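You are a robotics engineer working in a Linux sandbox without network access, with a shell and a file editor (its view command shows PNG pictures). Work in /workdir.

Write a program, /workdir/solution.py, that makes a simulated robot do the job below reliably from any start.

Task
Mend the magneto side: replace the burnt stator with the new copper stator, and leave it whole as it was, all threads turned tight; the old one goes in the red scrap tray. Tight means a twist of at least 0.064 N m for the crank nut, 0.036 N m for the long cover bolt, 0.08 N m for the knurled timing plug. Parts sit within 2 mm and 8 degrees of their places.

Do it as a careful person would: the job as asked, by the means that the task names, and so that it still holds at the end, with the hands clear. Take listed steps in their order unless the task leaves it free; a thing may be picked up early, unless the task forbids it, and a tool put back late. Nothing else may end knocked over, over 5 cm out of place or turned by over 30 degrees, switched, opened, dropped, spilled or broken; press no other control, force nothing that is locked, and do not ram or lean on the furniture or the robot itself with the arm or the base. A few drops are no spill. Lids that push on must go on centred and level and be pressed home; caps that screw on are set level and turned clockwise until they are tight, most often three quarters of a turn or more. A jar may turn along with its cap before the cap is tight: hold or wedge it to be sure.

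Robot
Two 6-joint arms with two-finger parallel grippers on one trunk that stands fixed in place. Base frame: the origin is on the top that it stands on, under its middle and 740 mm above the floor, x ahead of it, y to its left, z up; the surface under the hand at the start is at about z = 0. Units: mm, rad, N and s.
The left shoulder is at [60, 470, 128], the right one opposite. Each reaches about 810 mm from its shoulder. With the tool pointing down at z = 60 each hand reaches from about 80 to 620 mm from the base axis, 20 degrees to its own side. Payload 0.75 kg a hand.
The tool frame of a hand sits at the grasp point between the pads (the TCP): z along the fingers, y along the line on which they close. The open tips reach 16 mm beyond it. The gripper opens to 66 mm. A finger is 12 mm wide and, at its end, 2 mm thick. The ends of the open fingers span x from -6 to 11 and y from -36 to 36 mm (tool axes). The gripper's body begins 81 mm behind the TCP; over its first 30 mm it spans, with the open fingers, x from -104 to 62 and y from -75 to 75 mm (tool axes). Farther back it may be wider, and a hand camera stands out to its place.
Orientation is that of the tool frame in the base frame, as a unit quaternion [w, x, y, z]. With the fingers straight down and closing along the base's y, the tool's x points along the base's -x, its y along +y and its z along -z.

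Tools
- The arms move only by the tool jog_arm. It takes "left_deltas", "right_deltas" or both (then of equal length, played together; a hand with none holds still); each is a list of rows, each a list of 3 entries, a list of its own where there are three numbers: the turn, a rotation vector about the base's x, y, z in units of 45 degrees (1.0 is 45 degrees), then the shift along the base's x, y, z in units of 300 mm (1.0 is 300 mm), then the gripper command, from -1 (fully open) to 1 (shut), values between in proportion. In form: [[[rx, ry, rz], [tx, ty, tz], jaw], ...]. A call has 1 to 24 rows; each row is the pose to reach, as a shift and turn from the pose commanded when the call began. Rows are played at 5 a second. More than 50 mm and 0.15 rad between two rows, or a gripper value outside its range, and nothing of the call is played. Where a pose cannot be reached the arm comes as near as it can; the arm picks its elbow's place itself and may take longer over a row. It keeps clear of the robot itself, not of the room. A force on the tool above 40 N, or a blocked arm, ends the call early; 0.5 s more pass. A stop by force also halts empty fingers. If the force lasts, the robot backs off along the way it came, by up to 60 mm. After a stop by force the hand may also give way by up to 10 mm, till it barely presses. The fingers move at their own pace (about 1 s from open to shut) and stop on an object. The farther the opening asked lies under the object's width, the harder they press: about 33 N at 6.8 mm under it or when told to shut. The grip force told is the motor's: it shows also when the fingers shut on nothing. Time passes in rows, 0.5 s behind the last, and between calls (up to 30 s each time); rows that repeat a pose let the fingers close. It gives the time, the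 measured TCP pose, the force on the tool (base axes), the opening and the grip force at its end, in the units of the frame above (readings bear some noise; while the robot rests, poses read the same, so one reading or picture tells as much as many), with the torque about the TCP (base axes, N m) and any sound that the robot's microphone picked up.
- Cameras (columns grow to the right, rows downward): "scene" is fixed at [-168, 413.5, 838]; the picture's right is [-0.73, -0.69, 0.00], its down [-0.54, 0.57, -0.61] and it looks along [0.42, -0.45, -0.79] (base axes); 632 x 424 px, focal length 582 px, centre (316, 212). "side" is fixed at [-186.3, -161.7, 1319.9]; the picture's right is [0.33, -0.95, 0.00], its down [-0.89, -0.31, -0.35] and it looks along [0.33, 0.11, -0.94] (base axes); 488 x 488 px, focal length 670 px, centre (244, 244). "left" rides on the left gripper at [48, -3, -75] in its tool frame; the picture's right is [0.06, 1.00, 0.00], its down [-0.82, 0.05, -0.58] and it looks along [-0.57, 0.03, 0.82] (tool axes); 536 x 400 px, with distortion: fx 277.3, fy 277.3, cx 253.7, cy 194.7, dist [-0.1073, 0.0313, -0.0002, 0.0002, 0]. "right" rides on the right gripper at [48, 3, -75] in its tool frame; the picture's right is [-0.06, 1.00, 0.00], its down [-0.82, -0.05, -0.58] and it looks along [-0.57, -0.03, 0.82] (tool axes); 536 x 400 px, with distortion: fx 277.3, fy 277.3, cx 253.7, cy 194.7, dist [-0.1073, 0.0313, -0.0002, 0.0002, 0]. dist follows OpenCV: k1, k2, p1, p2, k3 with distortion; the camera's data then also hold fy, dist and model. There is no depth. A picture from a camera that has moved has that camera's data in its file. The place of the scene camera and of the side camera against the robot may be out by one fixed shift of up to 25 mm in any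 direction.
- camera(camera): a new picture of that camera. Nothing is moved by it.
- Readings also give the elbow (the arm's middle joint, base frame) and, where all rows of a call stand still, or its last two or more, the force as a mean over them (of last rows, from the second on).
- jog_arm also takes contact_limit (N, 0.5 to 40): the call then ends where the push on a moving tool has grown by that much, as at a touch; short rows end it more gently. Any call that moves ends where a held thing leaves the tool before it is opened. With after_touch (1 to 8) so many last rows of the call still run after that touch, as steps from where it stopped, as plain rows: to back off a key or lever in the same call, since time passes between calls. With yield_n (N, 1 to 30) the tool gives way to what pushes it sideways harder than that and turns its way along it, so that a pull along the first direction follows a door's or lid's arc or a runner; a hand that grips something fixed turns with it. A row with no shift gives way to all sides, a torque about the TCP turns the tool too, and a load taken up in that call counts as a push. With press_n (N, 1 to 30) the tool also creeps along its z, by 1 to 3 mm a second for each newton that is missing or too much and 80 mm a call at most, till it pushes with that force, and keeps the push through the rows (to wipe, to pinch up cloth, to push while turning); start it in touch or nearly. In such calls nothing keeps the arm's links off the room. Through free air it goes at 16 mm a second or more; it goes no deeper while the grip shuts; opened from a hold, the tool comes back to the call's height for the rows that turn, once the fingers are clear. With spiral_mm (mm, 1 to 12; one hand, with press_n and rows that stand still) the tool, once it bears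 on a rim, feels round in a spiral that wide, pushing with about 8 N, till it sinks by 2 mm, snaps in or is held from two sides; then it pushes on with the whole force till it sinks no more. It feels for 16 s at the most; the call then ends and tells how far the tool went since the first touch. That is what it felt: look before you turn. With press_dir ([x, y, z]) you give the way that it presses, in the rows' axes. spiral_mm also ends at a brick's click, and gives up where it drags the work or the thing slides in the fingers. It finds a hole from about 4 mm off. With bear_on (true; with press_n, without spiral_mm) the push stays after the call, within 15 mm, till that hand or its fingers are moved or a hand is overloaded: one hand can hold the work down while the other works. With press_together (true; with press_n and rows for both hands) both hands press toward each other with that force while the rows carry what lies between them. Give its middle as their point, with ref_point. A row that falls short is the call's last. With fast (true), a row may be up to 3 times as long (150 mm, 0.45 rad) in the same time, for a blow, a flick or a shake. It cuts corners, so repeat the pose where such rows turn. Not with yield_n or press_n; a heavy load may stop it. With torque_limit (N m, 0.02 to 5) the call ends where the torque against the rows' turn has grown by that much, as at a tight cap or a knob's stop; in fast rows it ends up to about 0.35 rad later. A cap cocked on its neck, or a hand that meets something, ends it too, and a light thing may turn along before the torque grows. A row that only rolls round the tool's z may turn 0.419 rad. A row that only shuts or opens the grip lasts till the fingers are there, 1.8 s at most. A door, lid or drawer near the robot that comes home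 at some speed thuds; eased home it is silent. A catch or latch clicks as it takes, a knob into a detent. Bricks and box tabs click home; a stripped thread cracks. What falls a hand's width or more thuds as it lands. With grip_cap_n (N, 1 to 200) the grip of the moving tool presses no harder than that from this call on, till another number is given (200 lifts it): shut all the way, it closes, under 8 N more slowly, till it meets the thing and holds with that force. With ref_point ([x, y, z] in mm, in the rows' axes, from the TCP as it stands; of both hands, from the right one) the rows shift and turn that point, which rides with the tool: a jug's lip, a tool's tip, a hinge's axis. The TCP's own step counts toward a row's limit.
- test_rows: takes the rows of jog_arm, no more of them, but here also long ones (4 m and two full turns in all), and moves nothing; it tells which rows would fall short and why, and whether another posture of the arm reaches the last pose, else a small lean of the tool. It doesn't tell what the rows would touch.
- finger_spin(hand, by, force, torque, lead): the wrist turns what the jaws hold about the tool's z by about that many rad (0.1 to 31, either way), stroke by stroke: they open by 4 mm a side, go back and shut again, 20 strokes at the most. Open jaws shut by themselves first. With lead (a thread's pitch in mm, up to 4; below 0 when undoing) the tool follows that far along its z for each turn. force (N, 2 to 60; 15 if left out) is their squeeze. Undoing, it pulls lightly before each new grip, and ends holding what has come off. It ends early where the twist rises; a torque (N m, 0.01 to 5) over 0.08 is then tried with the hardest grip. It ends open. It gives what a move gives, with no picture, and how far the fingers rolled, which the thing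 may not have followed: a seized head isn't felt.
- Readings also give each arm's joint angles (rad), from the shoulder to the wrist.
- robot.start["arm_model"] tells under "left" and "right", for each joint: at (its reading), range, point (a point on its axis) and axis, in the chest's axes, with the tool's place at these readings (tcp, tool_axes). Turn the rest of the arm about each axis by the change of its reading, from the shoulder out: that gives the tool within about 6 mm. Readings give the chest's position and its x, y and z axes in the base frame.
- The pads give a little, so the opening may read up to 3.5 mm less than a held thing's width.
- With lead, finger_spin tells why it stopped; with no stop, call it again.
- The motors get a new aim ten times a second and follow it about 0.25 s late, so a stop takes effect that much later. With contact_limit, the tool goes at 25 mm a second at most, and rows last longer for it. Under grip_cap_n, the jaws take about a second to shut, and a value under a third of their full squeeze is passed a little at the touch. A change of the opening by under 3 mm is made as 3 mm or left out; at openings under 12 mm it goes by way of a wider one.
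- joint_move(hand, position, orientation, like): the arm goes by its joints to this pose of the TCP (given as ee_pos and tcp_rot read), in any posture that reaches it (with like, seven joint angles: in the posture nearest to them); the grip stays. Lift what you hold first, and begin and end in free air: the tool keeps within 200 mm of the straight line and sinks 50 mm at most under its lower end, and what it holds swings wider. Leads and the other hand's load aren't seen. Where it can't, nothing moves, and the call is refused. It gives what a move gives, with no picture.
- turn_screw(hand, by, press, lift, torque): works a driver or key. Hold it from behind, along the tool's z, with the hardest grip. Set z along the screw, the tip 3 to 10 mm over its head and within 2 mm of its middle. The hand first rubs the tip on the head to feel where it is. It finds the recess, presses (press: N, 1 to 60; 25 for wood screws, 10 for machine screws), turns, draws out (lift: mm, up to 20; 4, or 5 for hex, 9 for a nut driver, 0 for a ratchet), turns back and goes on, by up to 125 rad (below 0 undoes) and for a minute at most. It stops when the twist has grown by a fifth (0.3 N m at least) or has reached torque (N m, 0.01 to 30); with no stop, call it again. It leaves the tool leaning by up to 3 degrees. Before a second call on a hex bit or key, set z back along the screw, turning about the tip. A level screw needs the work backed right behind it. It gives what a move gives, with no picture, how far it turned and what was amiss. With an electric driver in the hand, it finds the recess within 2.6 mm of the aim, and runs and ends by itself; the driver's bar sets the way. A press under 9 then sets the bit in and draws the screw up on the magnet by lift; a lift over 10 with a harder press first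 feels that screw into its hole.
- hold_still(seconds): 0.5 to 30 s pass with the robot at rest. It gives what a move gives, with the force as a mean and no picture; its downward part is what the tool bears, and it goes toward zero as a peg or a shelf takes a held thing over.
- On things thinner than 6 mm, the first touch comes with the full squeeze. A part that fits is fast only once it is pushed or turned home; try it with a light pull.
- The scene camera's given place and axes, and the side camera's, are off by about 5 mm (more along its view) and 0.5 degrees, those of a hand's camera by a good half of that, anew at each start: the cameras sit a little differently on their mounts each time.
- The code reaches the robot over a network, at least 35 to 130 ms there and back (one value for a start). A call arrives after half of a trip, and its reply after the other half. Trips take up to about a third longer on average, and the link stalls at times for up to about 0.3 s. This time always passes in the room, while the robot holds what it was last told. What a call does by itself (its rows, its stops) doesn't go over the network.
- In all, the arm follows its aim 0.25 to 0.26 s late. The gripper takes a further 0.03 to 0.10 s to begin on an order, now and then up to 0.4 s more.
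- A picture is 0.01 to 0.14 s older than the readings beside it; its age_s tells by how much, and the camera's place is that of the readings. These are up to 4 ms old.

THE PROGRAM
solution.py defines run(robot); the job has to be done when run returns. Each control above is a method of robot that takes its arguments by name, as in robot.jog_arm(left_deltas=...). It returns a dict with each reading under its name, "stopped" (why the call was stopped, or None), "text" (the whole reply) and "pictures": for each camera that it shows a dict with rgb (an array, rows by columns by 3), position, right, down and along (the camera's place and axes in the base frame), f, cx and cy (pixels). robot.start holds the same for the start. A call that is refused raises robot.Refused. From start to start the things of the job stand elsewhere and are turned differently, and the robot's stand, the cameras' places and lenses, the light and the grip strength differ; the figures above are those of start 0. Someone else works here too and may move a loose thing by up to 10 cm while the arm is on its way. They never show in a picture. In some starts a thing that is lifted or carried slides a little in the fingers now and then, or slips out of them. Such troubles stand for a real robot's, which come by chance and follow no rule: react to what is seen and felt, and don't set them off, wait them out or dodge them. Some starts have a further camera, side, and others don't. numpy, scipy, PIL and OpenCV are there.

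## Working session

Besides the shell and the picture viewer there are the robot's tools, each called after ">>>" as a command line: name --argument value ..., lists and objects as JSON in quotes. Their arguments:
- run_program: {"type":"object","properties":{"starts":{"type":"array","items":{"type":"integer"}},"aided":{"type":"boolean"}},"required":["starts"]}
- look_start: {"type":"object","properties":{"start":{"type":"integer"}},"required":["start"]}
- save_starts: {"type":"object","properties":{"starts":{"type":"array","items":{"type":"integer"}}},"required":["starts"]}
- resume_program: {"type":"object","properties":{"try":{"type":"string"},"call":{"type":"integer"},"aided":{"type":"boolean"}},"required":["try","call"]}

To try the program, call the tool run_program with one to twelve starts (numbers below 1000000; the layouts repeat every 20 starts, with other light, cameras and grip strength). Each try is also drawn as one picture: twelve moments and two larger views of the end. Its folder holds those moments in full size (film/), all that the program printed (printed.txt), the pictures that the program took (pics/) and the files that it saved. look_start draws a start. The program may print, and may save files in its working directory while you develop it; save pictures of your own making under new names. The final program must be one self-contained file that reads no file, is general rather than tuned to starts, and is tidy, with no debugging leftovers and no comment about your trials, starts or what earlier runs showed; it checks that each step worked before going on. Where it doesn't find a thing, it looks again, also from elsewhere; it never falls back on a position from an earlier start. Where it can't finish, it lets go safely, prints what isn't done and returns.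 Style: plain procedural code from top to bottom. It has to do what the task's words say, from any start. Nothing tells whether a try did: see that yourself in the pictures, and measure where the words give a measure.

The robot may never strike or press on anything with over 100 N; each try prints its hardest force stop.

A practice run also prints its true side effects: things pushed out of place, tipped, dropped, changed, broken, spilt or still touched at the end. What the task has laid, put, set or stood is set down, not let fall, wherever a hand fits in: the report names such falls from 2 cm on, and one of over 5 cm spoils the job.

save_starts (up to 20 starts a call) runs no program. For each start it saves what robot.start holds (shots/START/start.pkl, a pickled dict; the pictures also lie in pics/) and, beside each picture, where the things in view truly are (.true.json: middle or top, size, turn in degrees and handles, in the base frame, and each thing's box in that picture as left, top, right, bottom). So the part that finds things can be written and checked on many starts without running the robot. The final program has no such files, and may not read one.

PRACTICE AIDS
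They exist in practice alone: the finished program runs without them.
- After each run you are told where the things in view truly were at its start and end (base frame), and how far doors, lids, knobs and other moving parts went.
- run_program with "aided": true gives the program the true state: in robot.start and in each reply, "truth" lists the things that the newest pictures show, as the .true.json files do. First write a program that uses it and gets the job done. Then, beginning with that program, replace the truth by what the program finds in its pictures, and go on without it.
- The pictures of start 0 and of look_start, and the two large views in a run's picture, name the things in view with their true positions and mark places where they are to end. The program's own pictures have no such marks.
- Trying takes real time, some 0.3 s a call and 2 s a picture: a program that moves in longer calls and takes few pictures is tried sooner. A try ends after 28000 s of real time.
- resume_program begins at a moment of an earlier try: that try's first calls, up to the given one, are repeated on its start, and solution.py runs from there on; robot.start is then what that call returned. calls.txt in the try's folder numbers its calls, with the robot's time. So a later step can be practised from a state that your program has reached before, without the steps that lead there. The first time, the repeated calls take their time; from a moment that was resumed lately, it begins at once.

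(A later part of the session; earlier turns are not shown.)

```bash
cd /workdir; cat src/50_parts.py
```

```text
# ---------------------------------------------------------------- the parts

def grips(contact, pad, headings, leans=(0,)):
    """Tool poses in a part's frame that put a point of the pads on a point of the part."""
    axes = [spin((degrees - 90) * DEG) @ DOWN @ turn([0, lean * DEG, 0]) for degrees in headings for lean in leans]
    return [Record(R=R, p=np.array(contact) - R @ pad) for R in axes]


def attitudes(tilts, spins=(0,)):
    """Ways in which a fallen part may lie, but for the direction of its tilt."""
    return [turn([tilt * DEG, 0, 0]) @ spin(degrees * DEG) for tilt in tilts for degrees in spins]


def make_part(name, outline, **facts):
    """All that is kept about a part. Its frame has its origin under its middle; R and t give its present pose.

    seat: where it rests, not turned, on the engine. radius, top, tiers, overhang: its bulk. load: its weight in N.
    yaws, falls: how it may stand and how it may lie. least_share: how much of its outline has to be seen.
    grips, lean_weight: the ways to take it, and how much a leaning hand counts against one.
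    opening, widths: the opening to come with and those that show a hold. pace: the step in which it is drawn off.
    """
    usual = dict(small=facts['radius'] < 20, tiers=[(facts['radius'], facts['top'])], overhang=0, load=0,
                 least_share=0.6, lean_weight=150, pace=12, R=np.eye(3), t=facts['seat'],
                 mounted=True, placed=False, fallen=False, grip=None, failed=[])
    return Record(name=name, outline=outline, **{**usual, **facts})


def make_parts():
    """The loose bolts hang out below the cover. They and the nut leave a thread's mouth only under a slow pull."""
    any_way, sixths = range(0, 360, 15), range(30, 360, 60)
    stator = dict(seat=58.5 * UP, radius=40, top=15, load=1, yaws=np.arange(0, 120, 5) * DEG,
                  falls=attitudes((10, 24), range(0, 60, 10)), least_share=0.45,
                  grips=[grip for lug in (60, 180, 300)
                         for grip in grips(polar(2.7, lug, 9), (3, 0, 11.5), (lug, lug + 180), (-10, -5, 0, 5, 10))],
                  lean_weight=20, opening=66, widths=(53, 60))
    return Record(
        cover=make_part('cover', cover_outline, seat=60 * UP, radius=90, top=79, overhang=10, load=4,
                        yaws=[0.0], falls=attitudes((6, 14, 22)),
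                        grips=grips(75 * UP, (2, 0, 10), any_way), opening=46, widths=(26, 31.5), pace=0.6),
        nut=make_part('crank nut', nut_outline, seat=104.2 * UP, radius=11, top=11,
                      yaws=np.arange(0, 60, 10) * DEG, falls=attitudes((10, 97), (0, 30)) + attitudes([172]),
                      grips=grips(7 * UP, (2, 0, 11.5), sixths, (-12, 0, 12)), opening=32, widths=(15, 19.5), pace=0.6),
        washer=make_part('washer', washer_outline, seat=94 * UP, radius=13, top=3,
                         yaws=[0.0], falls=attitudes((5, 27)), least_share=0.45,
                         grips=[grip for lean in (-27, -10, 0, 10, 27)
                                for grip in grips(1.5 * UP, (3 - lean / 9, 0, 15), any_way, [lean])],
                         lean_weight=30, opening=36, widths=(20.5, 25)),
        flywheel=make_part('flywheel', flywheel_outline, seat=56 * UP, radius=50, top=38, tiers=[(50, 21), (14, 38)],
                           load=3, yaws=np.arange(0, 360, 10) * DEG, falls=attitudes((8, 20, 34, 50)),
                           grips=grips(33 * UP, (3, 0, 12), sixths, (-12, 0, 12)), opening=44, widths=(26.5, 31)),
        burnt=make_part('burnt stator', stator_outline, **stator),
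        copper=make_part('copper stator', stator_outline, mounted=False, **stator))


def poles(degrees):
    """Points on the windings of these poles of a stator."""
    return np.array([polar(radius, bearing, 13) for radius in (27, 32) for bearing in degrees])


COPPER_PATCHES = [(poles((30, 150, 210, 270, 330)), COPPER, 6), (poles((90,)), COPPER, -1),
                  (circle(8, 0, 6), BENCH, 1), (circle(48, 6, 12), BENCH, 1)]
RIB_POINTS = np.array([[[way * x, y * np.sqrt(59 ** 2 - x ** 2), 56.5] for y in np.linspace(-1, 1, 41)]
                       for way in (-1, 1) for x in np.r_[31:40:0.25, 45:54:0.25]])


def along_ribs(shot, R, t, within, step):
    """The cover's axes, turned by up to so many degrees until they run along the ribs on its top."""
    def sharpness(axes):
        a, b = (project(shot, (RIB_POINTS + [x, 0, 0]) @ axes.T + t) for x in (-0.25, 0.25))
        slope = sample(shot.channels[..., 0], b) - sample(shot.channels[..., 0], a)
        return (np.mean(np.clip(slope, -0.03, 0.03) * (sample(shot.clear, a) > 0.99), 1) ** 2).sum()

    return max((R @ spin(degrees * DEG) for degrees in np.arange(-within, within, step)), key=sharpness)


def coppery(shot, R, t):
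    """How much a stator at this pose looks like the new one, which has copper on all poles but a white one."""
    copper, white = (sample(shot.materials[..., COPPER], project(shot, points @ R.T + t)).mean()
                     for points, _, _ in COPPER_PATCHES[:2])
    return copper - white / 2


def fit_outline(shot, part, R, t, spread, ranges=(6, 4, 3, 2, 2)):
    """Where a part has fallen, it may as well be brighter as darker than what lies round it."""
    def outline(eye):
        *shape, contrast = part.outline(eye)
        return *shape, contrast * (not part.fallen)

    return fit(shot, outline, R, t, spread, ranges)


def fit_part(shot, part, R, t, spread, ranges=(6, 4, 3, 2, 2)):
    """The part's pose near a guess, and whether the picture bears it out."""
    found = fit_outline(shot, part, R, t, spread, ranges)
    if part.name == 'cover':
        found.R = along_ribs(shot, turn(np.cross(R[:, 2], found.R[:, 2])) @ R, found.t, 4, 0.1)
    found.good = found.share > part.least_share and found.whole > 0.35
    return found


def leeway(part, shift):
    """The spread for fitting a loose part: one that stands on the bench has a known height and no tilt."""
    if part.fallen:
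        return [shift, shift, 1.5 if part.small else shift] + [0.02 * shift] * 3
    return [shift, shift, 0.4 * shift, 1e-3, 1e-3, 0.025 * shift]


def examine(shot, part, guess):
    """Fit a part where the search has put it, and settle which way round it lies."""
    spread = leeway(part, 5)
    found = fit_outline(shot, part, guess.R, guess.t, spread)
    R, t = turn(np.cross(guess.R[:, 2], found.R[:, 2])) @ guess.R, found.t
    if part.name == 'cover':
        R = along_ribs(shot, R, t, 90, 1)
        R = max(R, R @ spin(np.pi),
                key=lambda R: search(shot, edge_patches(loose_heads_outline, R), t, 3, 1, [0])[0].score)
    elif not part.small:
        R = max((found.R @ spin(yaw) for yaw in part.yaws),
                key=lambda R: fit_outline(shot, part, R, t, spread, (3, 2)).count)
    found = fit_part(shot, part, R, t, spread)
    found.good = found.whole > 0.55 and found.share > (0.75 if part.small and not part.fallen else 0.6)
    if 'stator' in part.name:
        thirds = [found.R @ spin(degrees * DEG) for degrees in (0, 120, 240)]
        found.R = max(thirds, key=lambda R: coppery(shot, R, found.t))
        found.good &= (coppery(shot, found.R, found.t) > 0.4) == (part.name == 'copper stator')
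    return found


def other_parts(part):
    return [other for other in vars(world.parts).values() if other is not part]


def could_lie(part, t, level):
    """Whether something bears a part at this level there, and no other part is known to stand in its place."""
    if level > 10:
        return beyond_case(t) < 25 and not (part.small and span(t) < 40 and level < 60)
    return beyond_case(t) > 0 and all(span(t - other.t) > other.radius for other in other_parts(part) if other.placed)


def beside_case(shot, part, t):
    """The picture without the case, if this may hide some of a small part at the level of t."""
    return without(shot, CASE_RIM[:, :3] + 50 * UP) if part.small and t[2] < 10 else shot


def spot_part(shot, part, places, fallen):
    """The best fit of a part on these level areas (middle, radius), standing or fallen in any way; or None."""
    guesses, part.fallen = [], fallen
    for middle, radius in places:
        view = beside_case(shot, part, middle)
        for R in part.falls if fallen else [np.eye(3)]:
            step, yaws = (3, np.arange(0, 360, 15) * DEG) if fallen else (2, part.yaws)
            for guess in search(view, edge_patches(part.outline, R), middle + hang(part, R) * UP, radius,
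                                1.25 if part.small else step, yaws, 2):
                guess.R, guess.view = guess.R @ R, view
                if guess.score > 0.3 and could_lie(part, guess.t, middle[2]):
                    guesses.append(guess)
    guesses.sort(key=lambda guess: -guess.score)
    fits = [examine(guess.view, part, guess) for guess in guesses[:10 if fallen else 3]]
    for found in sorted(fits, key=lambda found: -found.whole)[:2]: note(' guess', part.name, found.t, round(heading(found.R[:, 0]) / DEG, 1), 't', round(np.arccos(min(1, found.R[2, 2])) / DEG), round(found.share, 2), round(found.whole, 2), found.count, found.good)
    return max((found for found in fits if found.good), key=lambda found: found.whole, default=None)


def take_overviews():
    """Pictures along the ways of the nut and the washer, which are too plain to be told by shape if they fall."""
    targets = (60 * UP, world.parts.nut.spot, world.parts.washer.spot)
    return [look_at(world.arm, target, 300, angle, CRANK) for target in targets for angle in (-1.5, 1.5)]


def changes(part):
    """The places where new overviews differ most from the first ones, other than by the work done since."""
    grid = level_grid(part.spot / 2, 160, 2, 0)
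    grid[..., 2] = np.where(span(grid.T).T < 50, 82.5, np.where(beyond_case(grid) < 0, 50.5, 0))
    known = [np.vstack([circle(other.radius + 15, z, 12, other.spot) for z in (0, other.top)])
             for other in other_parts(part)] + [np.vstack([circle(16, z, 12) for z in (92, 112)])]
    change = np.zeros(grid.shape[:2], np.float32)
    for old, new in zip(world.overviews, take_overviews()):
        (before, then), (after, now) = ([sample(layer, project(shot, grid)) for layer in (shot.channels, shot.clear)]
                                        for shot in (old, without(new, *known)))
        unexplained = after - np.clip(after, cv2.erode(before, None), cv2.dilate(before, None))
        difference = np.minimum(np.linalg.norm(unexplained, axis=2), 0.1) * cv2.erode(then * now, None, iterations=3)
        change = np.maximum(change, cv2.GaussianBlur(difference, (0, 0), 3))
    change *= ramp(off_way(grid, part.spot), 240, 40) * ramp(on_map(world.headroom, grid), 30, 60)
    for _ in range(4):
        i, j = np.unravel_index(change.argmax(), change.shape)
        note(' change', grid[i, j], round(float(change[i, j]), 3), true(part.name))
        if change[i, j] > 0.01:
            yield grid[i, j]
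        cv2.circle(change, (int(j), int(i)), 14, 0, -1)


def sightings(arm, part):
    """What one look after another shows of a loose part: where it was last, where it may have fallen, round about."""
    last, distance = part.t * FLAT, 240 if part.small else 270
    views = [(last, distance, 0), (last, distance + 60, 1.8), (last, distance + 60, -1.8)]
    views += [(last + offset, distance + 60, 0) for offset in circle(170, 0, 6)]
    for count, (target, distance, angle) in enumerate(views):
        shot = look_at(arm, target + 60 * UP * (beyond_case(target) < 30), distance, angle, part.spot)
        places = [(target, 260), (world.tray + 4 * UP, 50)]
        yield spot_part(shot, part, places, False)
        if not part.small:
            yield spot_part(shot, part, places + [(np.array([0, -40, z]), 140) for z in (50.5, 66)], True)
        elif count == 2:
            leads = ((place, 14) for place in changes(part)) if world.parts.flywheel.mounted else [(50.5 * UP, 62)]
            for place, radius in leads:
                for angle in (0, 1.8, -1.8):
                    yield spot_part(look_at(arm, place, 200, angle, part.spot), part, [(place, radius)], True)


def find(arm, part):
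    """Look for a loose part and keep its pose. Whether it was found."""
    jaws(arm, 66)
    for found in sightings(arm, part):
        if found:
            part.R, part.t = found.R, found.t
            note('found', part.name, part.t, round(heading(part.R[:, 0]) / DEG, 1), 't', round(np.arccos(min(1, found.R[2, 2])) / DEG), true(part.name))
            return True
    part.fallen = False
    return False


def is_seated(arm, part):
    """Whether a picture from where the hand stands shows the part in its place on the engine."""
    found = fit_part(shoot(arm), part, np.eye(3), part.seat, [2, 2, 2, 0.02, 0.02, 0.05])
    note(' lies', part.name, found.t - part.seat, turn_vector(found.R) / DEG, round(found.share, 2), round(found.whole, 2), true(part.name))
    return found.good and np.linalg.norm(found.t - part.seat) < 2.2 and np.linalg.norm(turn_vector(found.R)) < 6 * DEG


# ---------------------------------------------------------------- picking up and setting down

# How far the hand can lean either way about its closing line with the fingertips on the bench, in degrees.
FULL_LEANS = (-45, 32)


def tool_at(grip, R, t, height=0.0):
    """The tool pose that goes with this grip when the part has this pose, raised by a height."""
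    return t + R @ grip.p + height * UP, R @ grip.R


def awkwardness(arm, part, p, R):
    """How badly a tool pose suits the wrist's range, the arm's reach and the surroundings."""
    try:
        *_, pitch, rolled = readings_for(arm, p, R)
    except Stuck:
        return 100
    wrist = 0.05 * rolled ** 2 + 20 * ramp(abs(rolled), 2.6, 3.0) + 20 * ramp(abs(pitch - 1.25), 0.8, 1.0)
    elbow = 6 * ramp(stretch(arm, p + 50 * UP, R), 555, 605)
    return wrist + elbow + crowding(p, R, part) + 10 * (not clears_pole(p, R))


def choose_grip(arm, part, places):
    """The grip that is least awkward at all these places, leans least and is unlike those that have just failed."""
    def cost(grip):
        failures = sum(ramp(np.linalg.norm(turn_vector(R.T @ part.R @ grip.R)), 0.7, 0) for R in part.failed)
        return (sum(awkwardness(arm, part, *tool_at(grip, *place)) for place in places)
                + lean_weight * (1 + grip.R[2, 2]) + 3 * np.tanh(failures))

    lean_weight = (3 if part.fallen else part.lean_weight) / (1 + len(part.failed) ** 2)
    return min(righting_grips(part) if tumbled(part) else part.grips, key=cost)


def tumbled(part):
    return part.name == 'crank nut' and part.R[2, 2] < 0.7


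def righting_grips(nut):
    """Grips on the flange of a tumbled nut. They lean, if there is room, against the turn that will right it."""
    hinges = np.arange(0, 360, 30) if nut.R[2, 2] < -0.85 else np.array([heading(nut.R[:, 2]) / DEG - 90])
    return [Record(R=nut.R.T @ grip.R, p=grip.p @ nut.R) for turned, lean in zip((0, 180), FULL_LEANS)
            for grip in grips(3 * nut.R[:, 2], (3, 0, 10), hinges + turned, (0, lean / 2, lean))]


def shut_on(arm, part, grip):
    """Shut the fingers. Whether the opening then shows that they hold the part."""
    jaws(arm, 0, grip_cap_n=200)
    note('shut', part.name, arm.width, pose(arm)[0], true(part.name))
    if not part.widths[0] < arm.width < part.widths[1] + 3 * tumbled(part):
        return False
    arm.held, arm.load, part.grip, part.placed, part.failed = part, part.load, grip, False, []
    return True


def release(arm, width):
    """Take the load off the arm and open the fingers. The part's place is kept for the next look."""
    part, arm.held, arm.load = arm.held, None, 0.0
    if part:
        p, R = pose(arm)
        axes = R @ part.grip.R.T
        part.R, part.t, part.fallen = spin(heading(axes[:, 0])), p - axes @ part.grip.p, False
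        swing(arm, arm.q)
    jaws(arm, width)


def grip_mounted(arm, part, goal):
    """Grip a part in its place on the engine. A wrong opening tells whether the fingers were too high or low."""
    part.R, part.t, height = np.eye(3), part.seat, 0.0
    grip = choose_grip(arm, part, [(part.R, part.t), goal])
    for attempt in range(5):
        if attempt % 2 == 0:
            jaws(arm, 66)
            travel(arm, *tool_at(grip, part.R, part.t, 45))
            sight_engine(arm)
        jaws(arm, part.opening)
        go(arm, *tool_at(grip, part.R, part.t, 15), within=1.0, height_within=2.0)
        go(arm, *tool_at(grip, part.R, part.t, height), height_within=0.7)
        if shut_on(arm, part, grip):
            return
        height += 0.9 if arm.width > part.widths[0] else -0.9
        jaws(arm, part.opening)
    rise(arm, 40)
    part.mounted = False


def grip_loose(arm, part, goal):
    """Grip a part that has been found, looking again on the way in, in case it has been moved."""
    def before(distance):
        p, R = tool_at(grip, part.R, part.t)
        return p - distance * R[:, 2], R

    grip = choose_grip(arm, part, [(part.R, part.t)] + [goal] * (not part.fallen))
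    note(' grip', np.round(part.R @ grip.R[:, 2], 2), round(heading(part.R @ grip.R[:, 1]) / DEG), round(awkwardness(arm, part, *before(0)), 1))
    if part.fallen and awkwardness(arm, part, *before(0)) > 9:
        raise Stuck(f'the {part.name} has fallen where the hand cannot get at it')
    travel(arm, *before(50))
    for distance in (50, 15):
        shot = beside_case(shoot(arm), part, part.t)
        found = fit_part(shot, part, part.R, part.t, leeway(part, 3), (8, 5, 3, 2, 2))
        note(' again', found.t - part.t, round(heading(found.R[:, 0]) / DEG, 1), 't', round(np.arccos(min(1, found.R[2, 2])) / DEG), round(found.share, 2), round(found.whole, 2))
        if not found.good:
            break
        part.R, part.t = found.R, found.t
        if distance == 50:
            jaws(arm, part.opening)
            if not go(arm, *before(15), within=1.0, height_within=2.0):
                break
    else:
        if tumbled(part) or (part.name == 'washer' and span(part.t) > 5):
            there = go(arm, *before(4), height_within=1.5) and lower(arm, *before(0), 4) < 5
        else:
            there = go(arm, *before(0), height_within=0.8)
        if there and shut_on(arm, part, grip):
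            return
        jaws(arm, part.opening)
    part.failed.append(part.R @ grip.R)
    glide(arm, *before(50))


def check_hold(arm, supported):
    """Measure in a picture how the part sits in the fingers. Gives how far its rim has moved since the last time."""
    part, (p, R), shot = arm.held, pose(arm), shoot(arm)
    shot.R, shot.t = R.T @ shot.R, (shot.t - p) @ R
    axes, middle = part.grip.R.T, -part.grip.p @ part.grip.R
    tilt = 1e-3 if supported or part.small else 0.04
    spread = [2, 1.5, 0.2 if supported else 1.5, tilt / 4, tilt, 1e-3 if part.name in ('cover', 'washer') else 0.04]
    found = fit_part(shot, part, axes, middle, spread, (8, 6, 4, 3, 2, 2))
    change = np.linalg.norm(found.t - middle) + part.radius * np.linalg.norm(turn_vector(found.R @ axes.T))
    note(' hold', part.name, found.t - middle, turn_vector(found.R @ axes.T) / DEG, round(found.share, 2), round(found.whole, 2), true(part.name))
    if found.share < part.least_share:
        return np.inf
    part.grip = Record(R=found.R.T, p=-found.t @ found.R)
    return change


def lift_off(arm):
    """Draw the held part straight up until it is clear of the crank."""
    part, (p, R) = arm.held, pose(arm)
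    clear = clear_height(part, R)
    for z in (p[2] + 16, p[2] + 30, clear, clear):
        height = pose(arm)[0][2]
        if height < clear - 3:
            glide(arm, p * FLAT + min(z, clear) * UP, R, part.pace if height < p[2] + 13 else 12)
    note('lifted', part.name, pose(arm)[0], true(part.name))
    if pose(arm)[0][2] < clear - 8:
        raise Stuck(f'the {part.name} does not come off')
    part.mounted = False


def draw_back(arm):
    """Move back along the fingers, which also frees a part that lies under the edge of the case."""
    p, R = pose(arm)
    glide(arm, p - 45 * R[:, 2], R, 15)


def set_down(arm, place, R=np.eye(3)):
    """Lower the held part until the bench bears it, and let go."""
    part = arm.held
    travel(arm, *tool_at(part.grip, R, place, 14))
    height = lower(arm, *tool_at(part.grip, R, place), 14)
    note('down', part.name, round(height, 1), true(part.name))
    if height > 12:
        rise(arm, 20)
        raise Stuck(f'the {part.name} meets something where it is to be set down')
    release(arm, part.opening)
    part.placed = True
    rise(arm, 30)


def turn_over(arm, nut):
    """Set a tumbled nut down turned as far toward upright as the hand can lean."""
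    axes = max((DOWN @ turn([0, lean * DEG, 0]) @ nut.grip.R.T for lean in FULL_LEANS), key=lambda R: R[2, 2])
    place = nut.spot + hang(nut, axes) * UP
    set_down(arm, place, min((spin(degrees * DEG) @ axes for degrees in range(0, 360, 15)),
                             key=lambda R: awkwardness(arm, nut, *tool_at(nut.grip, R, place))))


def pick_up(arm, part, goal):
    """One try at gripping a part, wherever it is. False if it is out of sight or reach."""
    if part.mounted:
        grip_mounted(arm, part, goal)
        return True
    if not find(arm, part):
        return False
    if part.small and world.parts.flywheel.mounted and span(part.t) < 67 and part.t[2] < 75:
        return False
    if part.name == 'cover' and np.linalg.norm(part.t - part.seat) < 3:
        # It has dropped back, and its bolts may have caught in their threads.
        undo_bolts(BOLT.length - 1)
        part.mounted = True
        return True
    grip_loose(arm, part, goal)
    if arm.held:
        check_hold(arm, not part.fallen)
    return True


def dig_out(part, put_back):
    """Get at a small part that may have fallen into the gap round the flywheel."""
    parts, part.t, part.placed = world.parts, CRANK, False
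    above = [(each, put_on) for each, put_on in ((parts.washer, refit_washer), (parts.flywheel, refit_flywheel))
             if each.mounted]
    for each, _ in above:
        put_aside(each)
    put_aside(part)
    for _, put_on in reversed(above if put_back else []):
        put_on()


def handle(arm, part, goal, deliver):
    """Pick a part up and deliver it to a goal (R, t). If it is missed or slips out, look for it and begin again."""
    to_crank, felt_for = span(goal[1]) < 20, False
    for _ in range(12):
        try:
            if arm.held or pick_up(arm, part, goal):
                if not arm.held:
                    continue
                if span(part.t) < 20:
                    lift_off(arm)
                else:
                    draw_back(arm)
                if tumbled(part):
                    turn_over(arm, part)
                elif to_crank and (part.t[2] > 10 or part.R[2, 2] < 0.99):
                    # Only a part that stood on the bench is held truly enough to go over the crank.
                    set_down(arm, part.spot)
                else:
                    return deliver()
            elif span(part.t) < 20 and not part.small and not felt_for:
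                part.mounted = felt_for = True
            elif part.small and world.parts.flywheel.mounted:
                dig_out(part, to_crank)
            else:
                raise Stuck(f'the {part.name} was not found')
        except Lost as trouble:
            note('LOST', trouble, pose(arm)[0], true(part.name))
            print(f'Trying again, because {trouble}.')
            release(arm, 66)
            # A small part on the crank is hard to see, but easy to feel.
            part.mounted = part.small and span(part.t) < 80
            rise(arm, 20)
    raise Stuck(f'the {part.name} could not be moved')


def put_aside(part):
    if not part.placed:
        handle(world.arm, part, (np.eye(3), part.spot), lambda: set_down(world.arm, part.spot))


def thread_on(arm, part, guided, rest, slack, axes=np.eye(3)):
    """Lower the held part over the crank, from the height at which it is guided to that at which it rests."""
    travel(arm, *tool_at(part.grip, axes, part.seat, 118 + part.overhang - part.seat[2]))
    for attempt, offset in enumerate([np.zeros(3)] * 2 + list(circle(1.2, 0, 4))):
        if not part.small and check_hold(arm, False) > (5 if part.name == 'cover' else 9):
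            break
        turned = spin((0, 0, 3, -3, 6, -6)[attempt] * DEG * (part.name == 'flywheel')) @ axes
        go(arm, *tool_at(part.grip, turned, part.seat + offset, guided + 8), within=1.2, height_within=3.0)
        go(arm, *tool_at(part.grip, turned, part.seat + offset, guided), within=0.6, height_within=2.5)
        note(' over', part.name, pose(arm)[0], true(part.name))
        p, R = tool_at(part.grip, turned, part.seat + offset, rest)
        # The cover has to follow its bolts as they drop into their holes, or they rock it.
        height = plunge(arm, p, R) if part.name == 'cover' else lower(arm, p, R, 10)
        note(' rests', part.name, round(height, 1), pose(arm)[0], true(part.name))
        if height < slack:
            return
        glide(arm, *tool_at(part.grip, axes, part.seat, guided + 8), part.pace)
    lift_off(arm)
    set_down(arm, part.spot)
    raise Lost(f'the {part.name} does not go into its place as it is held')
```

```bash
cd /workdir; cat src/55_threads.py src/60_job.py src/90_dev.py
```

```text
# ---------------------------------------------------------------- threads

# For each kind: the TCP's height when it is tight, the pitch and the length of the thread, the opening
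# to come with, the widths that the fingers may then show, their squeeze in N and the twist to reach in N m.
BOLT = Record(name='cover bolt', z=135, pitch=1.0, length=6.5, opening=20, widths=(8, 12), squeeze=22, twist=0.14)
NUT = Record(name='crank nut', z=115.5, pitch=1.25, length=7.2, opening=32, widths=(15, 19.5), squeeze=30, twist=0.19)
PLUG = Record(name='timing plug', z=145, pitch=0.0, length=0.0, opening=44, widths=(26, 31.5), squeeze=200, twist=0.2)
WRIST_STIFFNESS = 10.0


def stroke_ends(arm, p):
    """The angles of the last joint at the clockwise and anticlockwise end of a stroke that clears the pole."""
    ends = []
    for way in (-arm.side, arm.side):
        angles = way * np.linspace(0, ROLL_END, 28)
        ends.append(angles[np.cumprod([clears_pole(p, upright(arm, p, angle)) for angle in angles]).sum() - 1])
    return ends


def come_over(arm, p):
    """Come above a head with open fingers and check the calibration there."""
    jaws(arm, 66)
    travel(arm, p + 45 * UP, leaning(arm, p + 45 * UP, upright(arm, p)))
    sight_engine(arm)


def take_head(arm, kind, p, angle, squeeze):
    """Roll back to the start of a stroke and shut the middle of the pads on a head."""
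    R = upright(arm, p, angle)
    for _ in range(4):
        if arm.width < kind.widths[0]:
            rise(arm, 25)
        jaws(arm, kind.opening)
        roll(arm, angle)
        at = p - 2 * R[:, 0]
        if pose(arm)[0][2] > p[2] + 15:
            go(arm, at + 14 * UP, R, within=1.5, height_within=2.5)
            glide(arm, at, R)
        settle(arm, at, R, 1.0, 1.3)
        jaws(arm, 0, grip_cap_n=squeeze)
        if kind.widths[0] < arm.width < kind.widths[1]:
            return
        note('MISS', kind.name, arm.width, pose(arm)[0], at)
        p = p + (1 if arm.width > kind.widths[0] else -1) * UP
        leave_head(arm, kind)
        come_over(arm, p)
    raise Stuck(f'the fingers do not find the {kind.name}')


def leave_head(arm, kind):
    if arm.width > kind.widths[0]:
        jaws(arm, kind.opening)
    rise(arm, 35)
    roll(arm, 0)


def unscrew(arm, kind, middle, undone=0.0):
    """Undo a thread, out by so much already, until a light pull shows that it is free. Ends holding the head."""
    low = middle + kind.z * UP
    tight_end, loose_end = stroke_ends(arm, low)
    come_over(arm, low)
    for _ in range(24):
        take_head(arm, kind, low + min(undone, kind.length) * UP, tight_end, 200)
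        roll(arm, loose_end)
        if arm.width < kind.widths[0]:
            continue
        undone += kind.pitch * abs(arm.q[5] - tight_end) / (2 * np.pi)
        if undone > kind.length + 0.5 * kind.pitch:
            z = pose(arm)[0][2]
            rise(arm, 8)
            note('pull', kind.name, round(undone, 1), round(pose(arm)[0][2] - z, 1), arm.width, true(kind.name))
            if pose(arm)[0][2] > z + 4.5 and kind.widths[0] < arm.width:
                return
            swing(arm, arm.q)
    raise Stuck(f'the {kind.name} does not come free')


def wring(arm, kind):
    """Turn on in small steps until the wrist's lag shows the wanted twist. Whether it got there."""
    for _ in range(10):
        roll(arm, arm.aim[5] - arm.side * 0.01)
        twist = arm.side * (arm.q[5] - arm.aim[5]) * WRIST_STIFFNESS
        note(' twist', round(twist, 2), DEV.last[arm.name + '_moment'][2], arm.width, arm.q[5] / DEG)
        if not kind.widths[0] < arm.width < kind.widths[1]:
            break
        if twist > kind.twist:
            roll(arm, arm.q[5])
            return True
    return False


def tighten(arm, kind, middle):
    """Do a thread up stroke by stroke until it has run in and takes the wanted twist."""
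    low = middle + kind.z * UP
    tight_end, loose_end = stroke_ends(arm, low)
    left = kind.length
    for _ in range(20):
        take_head(arm, kind, low + max(left, 0) * UP, loose_end if kind.length else 0, kind.squeeze)
        begun = arm.q[5]
        stopped = not kind.length or roll(arm, tight_end, 0.4 if left > 1.7 else 0.15, torque_limit=0.08)['stopped']
        left -= kind.pitch * abs(arm.q[5] - begun) / (2 * np.pi)
        if stopped and arm.width > kind.widths[0] and wring(arm, kind):
            note('tight', kind.name, 'left', round(left, 1), true(kind.name))
            leave_head(arm, kind)
            if left > 2:
                raise Stuck(f'the {kind.name} jams before it has run in')
            return
    raise Stuck(f'the {kind.name} does not get tight')


# ---------------------------------------------------------------- the job

TRAY_PATCHES = [(square(50, 8), RED, 1), (square(50, 8), BENCH, -1), (square(72, 20), RED, -1),
                (square(72, 20), BENCH, 1), *edge_patches(lambda eye: visible([square(62, 22)], eye))]


def spot_tray(shot, near, radius, step):
    """The likeliest place of the scrap tray in a picture, leaving out what a held stator hides."""
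    if shot.arm.held:
        shot = without(shot, circle(44, -8, 16) + pose(shot.arm)[0])
    return search(shot, TRAY_PATCHES, near * FLAT, radius, step, np.arange(0, 90, 5) * DEG)[0]


def look_round(shots):
    """Add pictures of the bench to these until they show the tray and the new stator. Gives the places of both."""
    yaws = np.arange(0, 360, 10) * DEG
    for radius in (240, 300, 360):
        for arm in world.arms:
            for degrees in (70, 35, -30, 0):
                overlook(arm, degrees, radius)
                shots.append(shoot(arm, True))
        map_bench(shots)
        tray = max((spot_tray(shot, shot.t, 280, 4) for shot in shots), key=lambda guess: guess.score)
        copper = max((search(shot, COPPER_PATCHES, shot.t * FLAT, 280, 4, yaws)[0] for shot in shots),
                     key=lambda guess: guess.score)
        note('tray', tray.t, tray.score, 'copper', copper.t, copper.score, true('red tray'), true('copper'))
        if tray.score > 0.4 and copper.score > 0.25:
            return tray.t, copper.t
    raise Stuck('the scrap tray or the copper stator was not found')


def survey(robot):
    """Calibrate the arms, map the bench, find the tray and the new stator and choose places for the parts."""
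    begin(robot)
    find_engine(robot.start)
    for arm in world.arms:
        overlook(arm, 0)
    shots, parts = [], world.parts
    for arm in world.arms:
        shots += calibrate(arm)
        overlook(arm, 0)
    tray, copper = look_round(shots)
    world.tray = parts.burnt.spot = tray
    parts.copper.t = parts.copper.spot = copper
    parts.copper.placed = True
    world.room = np.minimum(world.room, around(tray) - 75)
    empty = np.where(around(copper) < 90, np.minimum(FROM_ENGINE, world.headroom), world.room)
    world.room = np.minimum(world.room, around(copper) - 45)
    choose_spots([parts.washer, parts.nut, parts.flywheel, parts.cover], [tray, copper])
    world.room = np.float32(empty)


def bolts_in_turn():
    """The bolts, with those first that the other arm than the one for the crank has to turn."""
    return sorted(BOLTS, key=lambda bolt: nearest_arm(bolt) is world.arm)


def undo_bolts(undone=0.0):
    """The loose bolts stay in their sleeves in the cover."""
    for bolt in bolts_in_turn():
        arm = nearest_arm(bolt)
        unscrew(arm, BOLT, bolt, undone)
        rise(arm, -7)
        leave_head(arm, BOLT)


def take_off_cover():
    """The cover is carried by its timing plug."""
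    put_aside(world.parts.cover)
    world.outline = open_engine_outline
    jaws(world.arm, 66)
    world.overviews = take_overviews()


def take_off_nut():
    arm, nut = world.arm, world.parts.nut
    unscrew(arm, NUT, CRANK)
    shut_on(arm, nut, choose_grip(arm, nut, [(np.eye(3), nut.spot)]))
    nut.mounted = False
    put_aside(nut)


def find_tray(arm):
    """Look for the tray anew, since it may have been moved."""
    for angle in (0, 2, -2):
        tray = spot_tray(look_at(arm, world.tray, 300, angle, CRANK), world.tray, 200, 2)
        note('tray', tray.t, tray.score, true('red tray'))
        if tray.score > (0.3 if arm.held else 0.5):
            world.tray = world.parts.burnt.spot = tray.t
            return
    raise Stuck('the scrap tray was not found')


def scrap_burnt_stator():
    """Pull the burnt stator off, set it down in the tray and see that it lies there."""
    arm, stator = nearest_arm(world.tray), world.parts.burnt

    def deliver():
        for _ in range(3):
            travel(arm, *tool_at(stator.grip, np.eye(3), world.tray, 32))
            tray = spot_tray(shoot(arm), world.tray, 130, 2)
            note('tray', tray.t, tray.score, true('red tray'))
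            if tray.score > 0.15 and span(tray.t - world.tray) < 22:
                break
            find_tray(arm)
        set_down(arm, world.tray + 4 * UP)
        rise(arm, 20)
        if not spot_part(shoot(arm), stator, [(world.tray + 4 * UP, 22)], False):
            raise Lost('the burnt stator does not lie in the tray')

    jaws(arm, 66)
    find_tray(arm)
    handle(arm, stator, (np.eye(3), world.tray), deliver)


def fit_copper_stator():
    """Set the copper stator on its place and press ever harder until it is heard to snap home."""
    stator = world.parts.copper
    arm = nearest_arm(stator.t)

    def deliver():
        world.snapped = False
        thread_on(arm, stator, 19, 1, 3)
        q = arm.q
        for newtons in (8, 12, 15, 18, 21, 24):
            if not world.snapped:
                press(arm, q, newtons)
                note(' press', newtons, pose(arm)[0], DEV.last[arm.name + '_force'], true('copper'))
        if not world.snapped:
            raise Stuck('the copper stator does not snap home')
        let_go_in_place(arm, stator)

    grip = choose_grip(arm, stator, [(np.eye(3), stator.seat)])
    jaws(arm, 66)
    travel(arm, *tool_at(grip, np.eye(3), stator.seat, 55))
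    sight_engine(arm)
    handle(arm, stator, (np.eye(3), stator.seat), deliver)


def let_go_in_place(arm, part):
    """Let go of a part on the engine and see that it sits in its place."""
    release(arm, part.opening)
    rise(arm, 45)
    jaws(arm, 66)
    if not is_seated(arm, part):
        raise Lost(f'the {part.name} does not sit in its place')
    part.R, part.t, part.mounted = np.eye(3), part.seat, True


def refit(part, guided):
    def deliver():
        thread_on(world.arm, part, guided, 0, 3)
        let_go_in_place(world.arm, part)

    handle(world.arm, part, (np.eye(3), part.seat), deliver)


def refit_flywheel():
    refit(world.parts.flywheel, 33)


def refit_washer():
    """The washer may catch on the thread, down which it slides once it is let go. A pinch shows it in place."""
    arm, washer = world.arm, world.parts.washer

    def deliver():
        thread_on(arm, washer, 18, 0, 14)
        release(arm, washer.opening)
        for height in (0.5, 1.3, -0.3, 2.1):
            go(arm, *tool_at(washer.grip, np.eye(3), washer.seat, height), height_within=0.7)
            jaws(arm, 0)
            note(' pinch', arm.width, pose(arm)[0], true('washer'))
            there = washer.widths[0] < arm.width < washer.widths[1]
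            jaws(arm, washer.opening)
            if there:
                washer.t, washer.mounted = washer.seat, True
                return rise(arm, 40)
        raise Lost('the washer is not on the crank')

    handle(arm, washer, (np.eye(3), washer.seat), deliver)


def refit_nut():
    """Set the nut on its thread with the wrist at the start of a stroke, and do it up."""
    arm, nut = world.arm, world.parts.nut

    def deliver():
        axes = upright(arm, CRANK, stroke_ends(arm, CRANK)[1]) @ nut.grip.R.T
        thread_on(arm, nut, 8.8, 0, 4.8, spin(heading(axes[:, 0])))
        release(arm, 24)

    handle(arm, nut, (np.eye(3), nut.seat), deliver)
    tighten(arm, NUT, CRANK)


def refit_cover():
    refit(world.parts.cover, 15)
    world.outline = closed_engine_outline


def tighten_bolts():
    for bolt in bolts_in_turn():
        come_over(nearest_arm(bolt), bolt + BOLT.z * UP)
        tighten(nearest_arm(bolt), BOLT, bolt)


def tighten_plug():
    come_over(world.arm, PLUG.z * UP)
    tighten(world.arm, PLUG, CRANK)


def stand_clear():
    """Set down what is still held, open the fingers and take both hands away."""
    for arm in world.arms:
        if arm.held and span(pose(arm)[0]) > 20:
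            p, R = tool_at(arm.held.grip, np.eye(3), arm.held.spot)
            travel(arm, p + 25 * UP, R)
            lower(arm, p, R, 14)
        release(arm, max(arm.width, 40))
        if pose(arm)[0][2] < 180:
            rise(arm, 40)
        park(arm)


def run(robot):
    world.parts = parts = make_parts()
    steps = [('survey the bench', lambda: survey(robot)),
             ('undo the cover bolts', undo_bolts),
             ('take off the cover', take_off_cover),
             ('take off the crank nut', take_off_nut),
             ('take off the washer', lambda: put_aside(parts.washer)),
             ('take off the flywheel', lambda: put_aside(parts.flywheel)),
             ('put the burnt stator in the scrap tray', scrap_burnt_stator),
             ('fit the copper stator', fit_copper_stator),
             ('refit the flywheel', refit_flywheel),
             ('refit the washer', refit_washer),
             ('refit and tighten the crank nut', refit_nut),
             ('refit the cover', refit_cover),
             ('tighten the cover bolts', tighten_bolts),
             ('tighten the timing plug', tighten_plug)]
    done = 0
    try:
        for name, step in steps:
            note('==', name)
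            step()
            done += 1
        print('The stator is replaced and the engine is whole again.')
    except Exception as trouble:
        note('STUCK', trouble, traceback.format_exc())
        print(f'Stopped because {trouble}. Not done:', '; '.join(name for name, _ in steps[done:]))
    try:
        if done:
            stand_clear()
    except (Stuck, Lost, robot.Refused) as trouble:
        print(f'The hands are not clear, because {trouble}.')

# ==== development only
import pickle, sys, os, traceback, zlib
np.set_printoptions(precision=2, suppress=True, linewidth=200)
DEV = Record(calls=0, truth=None, clock=0, out=None, last=None)
def note(*a):
    print('[%d %.0f]' % (DEV.calls, DEV.clock), *[round(float(x), 2) if isinstance(x, (float, np.floating)) else x for x in a], file=DEV.out, flush=True)
def dev_load(folder):
    out = []
    with open(folder + '/rec.pkl', 'rb') as f:
        while True:
            try: out.append(pickle.load(f))
            except EOFError: return out
class DevEnd(BaseException): pass
class DevRobot:
    def __init__(self, robot, resume=None):
        self.robot = robot; self.old = dev_load('/workdir/runs/' + resume[0])[:resume[1] + 1] if resume else []
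        self.Refused = robot.Refused if robot else type('Refused', (Exception,), {})
        self.f = open('rec.pkl', 'wb') if robot else None
        self.start = self.old[0][2] if resume else robot.start
        DEV.calls = 0; DEV.truth = self.start.get('truth'); DEV.crank = ([np.array(t['centre']) * FLAT for t in DEV.truth or [] if 'plug' in t['name']] + [None])[0]
        if robot: pickle.dump(('start', {}, self.start), self.f)
    def __getattr__(self, name):
        def f(**k):
            DEV.calls += 1
            if DEV.calls < len(self.old):
                n, k, r = self.old[DEV.calls]
                if n != name: raise RuntimeError('replay differs at %d: %s for %s' % (DEV.calls, name, n))
            elif self.robot is None: raise DevEnd()
            else:
                try: r = getattr(self.robot, name)(**k)
                except self.Refused as e: r = {'refused': str(e)}
            if self.f: pickle.dump((name, k, r), self.f); self.f.flush()
            if 'refused' in r: note('REFUSED', name, r['refused']); raise self.Refused(r['refused'])
            DEV.truth = r.get('truth', DEV.truth); DEV.clock = r.get('clock', DEV.clock); DEV.last = r
            if r.get('stopped') and 'torque' not in r['stopped']: note('STOP', r['stopped'][:110])
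            for l in r['text'].split('\n'):
                if 'heard' in l or 'out of reach' in l or 'leant' in l: note(l[:150])
            return r
        return f
def true(name):
    if DEV.crank is None: return ''
    return ' '.join('T%s y%d t%d' % (np.round(np.array(t['centre']) - DEV.crank).astype(int).tolist(), wrap(t['yaw'] + 90, 360), t['tilt']) for t in DEV.truth or [] if name.split()[-1] in t['name'] and name.split()[0] in t['name'] and 'centre' in t and not (name == 'cover' and 'bolt' in t['name']))
real_run = run
def run(robot):
    DEV.out = open('log.txt', 'w')
    try: real_run(DevRobot(robot, RESUME))
    except Exception: traceback.print_exc(file=DEV.out); print('CRASH', traceback.format_exc()[-300:])
```

>>> save_starts --starts '[1006,5000,5001,5002,5003,5004,5005,5006,5007,5008,5009,5010,5011,5012,5013,5014,5015,5016,5017,5018]'

```text
shots/1006: start.pkl, pics/000_scene.true.json, pics/000_right.true.json, pics/000_left.true.json, pics/000_side.true.json
shots/5000: start.pkl, pics/000_scene.true.json, pics/000_right.true.json, pics/000_left.true.json, pics/000_side.true.json
shots/5001: start.pkl, pics/000_scene.true.json, pics/000_right.true.json, pics/000_left.true.json, pics/000_side.true.json
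shots/5002: start.pkl, pics/000_scene.true.json, pics/000_right.true.json, pics/000_left.true.json, pics/000_side.true.json
shots/5003: start.pkl, pics/000_scene.true.json, pics/000_right.true.json, pics/000_left.true.json, pics/000_side.true.json
shots/5004: start.pkl, pics/000_scene.true.json, pics/000_right.true.json, pics/000_left.true.json, pics/000_side.true.json
shots/5005: start.pkl, pics/000_scene.true.json, pics/000_right.true.json, pics/000_left.true.json, pics/000_side.true.json
shots/5006: start.pkl, pics/000_scene.true.json, pics/000_right.true.json, pics/000_left.true.json, pics/000_side.true.json
shots/5007: start.pkl, pics/000_scene.true.json, pics/000_right.true.json, pics/000_left.true.json, pics/000_side.true.json
shots/5008: start.pkl, pics/000_scene.true.json, pics/000_right.true.json, pics/000_left.true.json, pics/000_side.true.json
shots/5009: start.pkl, pics/000_scene.true.json, pics/000_right.true.json, pics/000_left.true.json, pics/000_side.true.json
shots/5010: start.pkl, pics/000_scene.true.json, pics/000_right.true.json, pics/000_left.true.json, pics/000_side.true.json
shots/5011: start.pkl, pics/000_scene.true.json, pics/000_right.true.json, pics/000_left.true.json, pics/000_side.true.json
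shots/5012: start.pkl, pics/000_scene.true.json, pics/000_right.true.json, pics/000_left.true.json, pics/000_side.true.json
shots/5013: start.pkl, pics/000_scene.true.json, pics/000_right.true.json, pics/000_left.true.json, pics/000_side.true.json
shots/5014: start.pkl, pics/000_scene.true.json, pics/000_right.true.json, pics/000_left.true.json, pics/000_side.true.json
shots/5015: start.pkl, pics/000_scene.true.json, pics/000_right.true.json, pics/000_left.true.json, pics/000_side.true.json
shots/5016: start.pkl, pics/000_scene.true.json, pics/000_right.true.json, pics/000_left.true.json, pics/000_side.true.json
shots/5017: start.pkl, pics/000_scene.true.json, pics/000_right.true.json, pics/000_left.true.json, pics/000_side.true.json
shots/5018: start.pkl, pics/000_scene.true.json, pics/000_right.true.json, pics/000_left.true.json, pics/000_side.true.json
```

```bash
cd /workdir; ls shots | tr '\n' ' '; cat /tmp/w/d1.py; cat dev/sh.py; cat dev/ed.py; df -h /workdir | tail -1
```

```text
0 1 10 1006 11 12 13 14 15 16 17 18 19 2 3 4 5 5000 5001 5002 5003 5004 5005 5006 5007 5008 5009 5010 5011 5012 5013 5014 5015 5016 5017 5018 6 7 8 9 import os,sys; os.environ['OMP_NUM_THREADS']='1'
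import numpy as np
run=sys.argv[1]
G = {}; exec(compile(open('/workdir/solution.py').read(), run, 'exec'), G)
G['DEV'].out=open('/dev/null','w'); W=G['world']; W.parts=G['make_parts']()
try: G['survey'](G['DevRobot'](None,(run,10**6)))
except Exception as e: print(e)
print(W.origin, np.round(W.axes[0],3), {k:np.round(v,2).tolist()[:8] for k,v in W.tints.items()})
exec(open('/workdir/dev/off.py').read()); load_src()
def raw_shots(run):
    """replay a run with its own program and keep each hand picture with its pose"""
    os.makedirs('/tmp/shots', exist_ok=True); cache = f'/tmp/shots/{run}.pkl'
    if os.path.exists(cache): return pickle.load(open(cache, 'rb'))
    G = {}; exec(compile(open(f'/workdir/runs/{run}/solution.py').read(), run, 'exec'), G)
    out = []; _s = G['shoot']; D = G['DEV']; D.out = open('/dev/null', 'w'); W = G['world']
    def sh(arm, *a, **k):
        s = _s(arm, *a, **k); pic = D.last['pictures'][arm.name]
        out.append(dict(call=D.calls, picture=pic, arm=arm.name, R=s.R, t=s.t, tool=G['pose'](arm), width=arm.width, truth=D.truth, crank=D.crank,
            held=arm.held and arm.held.name, grip=arm.held and (arm.held.grip.R, arm.held.grip.p), tints=list(W.tints[arm.name]), caller=sys._getframe(1).f_code.co_name, q=arm.q, nviews=len(arm.views), _arm=arm))
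        return s
    G['shoot'] = sh; _m = G['map_bench']
    def mb(*a, **k):
        for o in out: o['R'], o['t'] = G['lens_pose'](o['_arm'], o['q'], o['_arm'].calibration); o['tool'] = G['pose'](o['_arm'], o['q']); o['survey'] = True
        return _m(*a, **k)
    G['map_bench'] = mb
    try: G['real_run'](G['DevRobot'](None, (run, 10**6)))
    except G['DevEnd']: pass
    for o in out: del o['_arm']
    res = dict(shots=out, origin=W.origin, axes=W.axes, arms=[{k: v for k, v in vars(a).items() if k != 'held'} for a in W.arms])
    pickle.dump(res, open(cache, 'wb')); return res
def build(o):
    world.tints = {o['arm']: list(o['tints'])}
    s = make_shot(o['picture'], o['arm'], o['R'], o['t'], False); s.width = o['width']; s.tool = o['tool']; mask_fingers(s, *o['tool'], 7 if o['nviews'] > 5 else 21)
    s.truth, s.call, s.caller, s.held, s.grip, s.crank, s.q, s.rgb = o['truth'], o['call'], o['caller'], o['held'], o['grip'], o['crank'], o['q'], np.array(o['picture']['rgb'], np.uint8)
    s.survey = o.get('survey', False); s.arm = [a for a in world.arms if a.name == o['arm']][0]; s.name = str(s.call)
    return s
def load(run, pick=lambda o: True):
    r = raw_shots(run); world.origin, world.axes = r['origin'], r['axes']; world.arms = [Record(**a, held=None) for a in r['arms']]
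    return [build(o) for o in r['shots'] if pick(o)]
def tru(s, name):
    t = [t for t in s.truth if name in t['name'] and 'centre' in t]
    return (np.array(t[0]['centre']) - s.crank, (t[0]['yaw'] + 90) * DEG) if t else None
def crop(im, s, t, r, k=2, size=400):
    c = project(s, t) * k; rad = int(r * s.focal[0] / np.linalg.norm(s.t - t) * k * 1.25); im = np.pad(im, ((rad, rad), (rad, rad), (0, 0))); c = c.astype(int) + rad
    c = np.clip(c, rad, np.array(im.shape[1::-1]) - rad - 1)
    return cv2.resize(im[c[1] - rad:c[1] + rad, c[0] - rad:c[0] + rad], (size, size), interpolation=cv2.INTER_CUBIC if 2 * rad < size else cv2.INTER_AREA)
def label(im, text):
    im = np.ascontiguousarray(im); cv2.putText(im, str(text), (3, 14), 0, 0.5, (0, 255, 255), 1); return im
I3 = np.eye(3)
def sub(p, *pairs):
    p='/workdir/src/'+p; s=open(p).read()
    for a,b in pairs:
        assert s.count(a)==1,(p,a,s.count(a))
        s=s.replace(a,b)
    open(p,'w').write(s)
def between(p,a,b,new):
    p='/workdir/src/'+p; s=open(p).read(); i=s.index(a); j=s.index(b,i) if b else len(s); open(p,'w').write(s[:i]+new+s[j:])
/dev/vda        252G   14G   68G  18% /
```

```bash
cd /workdir; cat > /tmp/w/cast.py <<'E'
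import glob,sys,numpy as np,cv2
starts=sys.argv[2:]
rows=[]
for cam in ('left','right','scene'):
    ims=[]
    for s in starts:
        im=cv2.imread(f'shots/{s}/pics/000_{cam}.png'); im=cv2.resize(im,(200,150),interpolation=cv2.INTER_AREA)
        cv2.putText(im,s+cam[0],(3,14),0,0.45,(0,255,255),1); ims.append(im)
    while len(ims)%10: ims.append(ims[0]*0)
    rows+= [np.hstack(ims[i:i+10]) for i in range(0,len(ims),10)]
cv2.imwrite(sys.argv[1],np.vstack(rows))
E
python /tmp/w/cast.py /tmp/w/c.png 1006 $(seq 5000 5018); cat dev/off.py | head -30; ls runs | wc -l; ls runs/*/rec.pkl | wc -l
```

```text
import os; os.environ['OMP_NUM_THREADS']='1'; os.environ['OPENBLAS_NUM_THREADS']='1'
import glob, sys, pickle, json, time
def load_src(job=None):
    for f in sorted(glob.glob('/workdir/src/[1-5]*.py')) + [job or '/workdir/src/60_job.py', '/workdir/src/90_dev.py']:
        exec(compile(open(f).read(), f, 'exec'), globals())
    DEV.out = sys.stdout
def replay(name, upto=10**6):
    try: real_run(DevRobot(None, (name, upto)))
    except DevEnd: pass
def draw(shot, outline, R, t, k=2, im=None):
    if im is None:
        im = np.clip(shot.channels @ np.linalg.inv(CHANNELS.T) * 255, 0, 255).astype(np.uint8)[:, :, ::-1]
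        im = (im * (0.7 + 0.3 * shot.clear[..., None])).astype(np.uint8); im = cv2.resize(im, None, fx=k, fy=k, interpolation=cv2.INTER_CUBIC)
    P, N, T, C = outline((shot.t - t) @ R); e, a, seen, found = find_edges(shot, P @ R.T + t, N @ R.T, T @ R.T, C, 2); uv = project(shot, P @ R.T + t)
    good = found & (np.linalg.norm(e - uv, axis=1) < 1)
    for p, s, g in zip(uv, seen, good):
        if s: cv2.circle(im, tuple(np.round((p + .5) * k - .5).astype(int).tolist()), 1, (255, 0, 255) if g else (0, 0, 255), -1 if g else 1)
    return im
def tile(ims, cols, out='/tmp/m.png'):
    H = max(i.shape[0] for i in ims); W = max(i.shape[1] for i in ims)
    ims = [np.pad(i, ((0, H - i.shape[0]), (0, W - i.shape[1]), (0, 0))) for i in ims]
    while len(ims) % cols: ims.append(np.zeros_like(ims[0]))
    cv2.imwrite(out, np.vstack([np.hstack(ims[i:i + cols]) for i in range(0, len(ims), cols)]))
153
104
```

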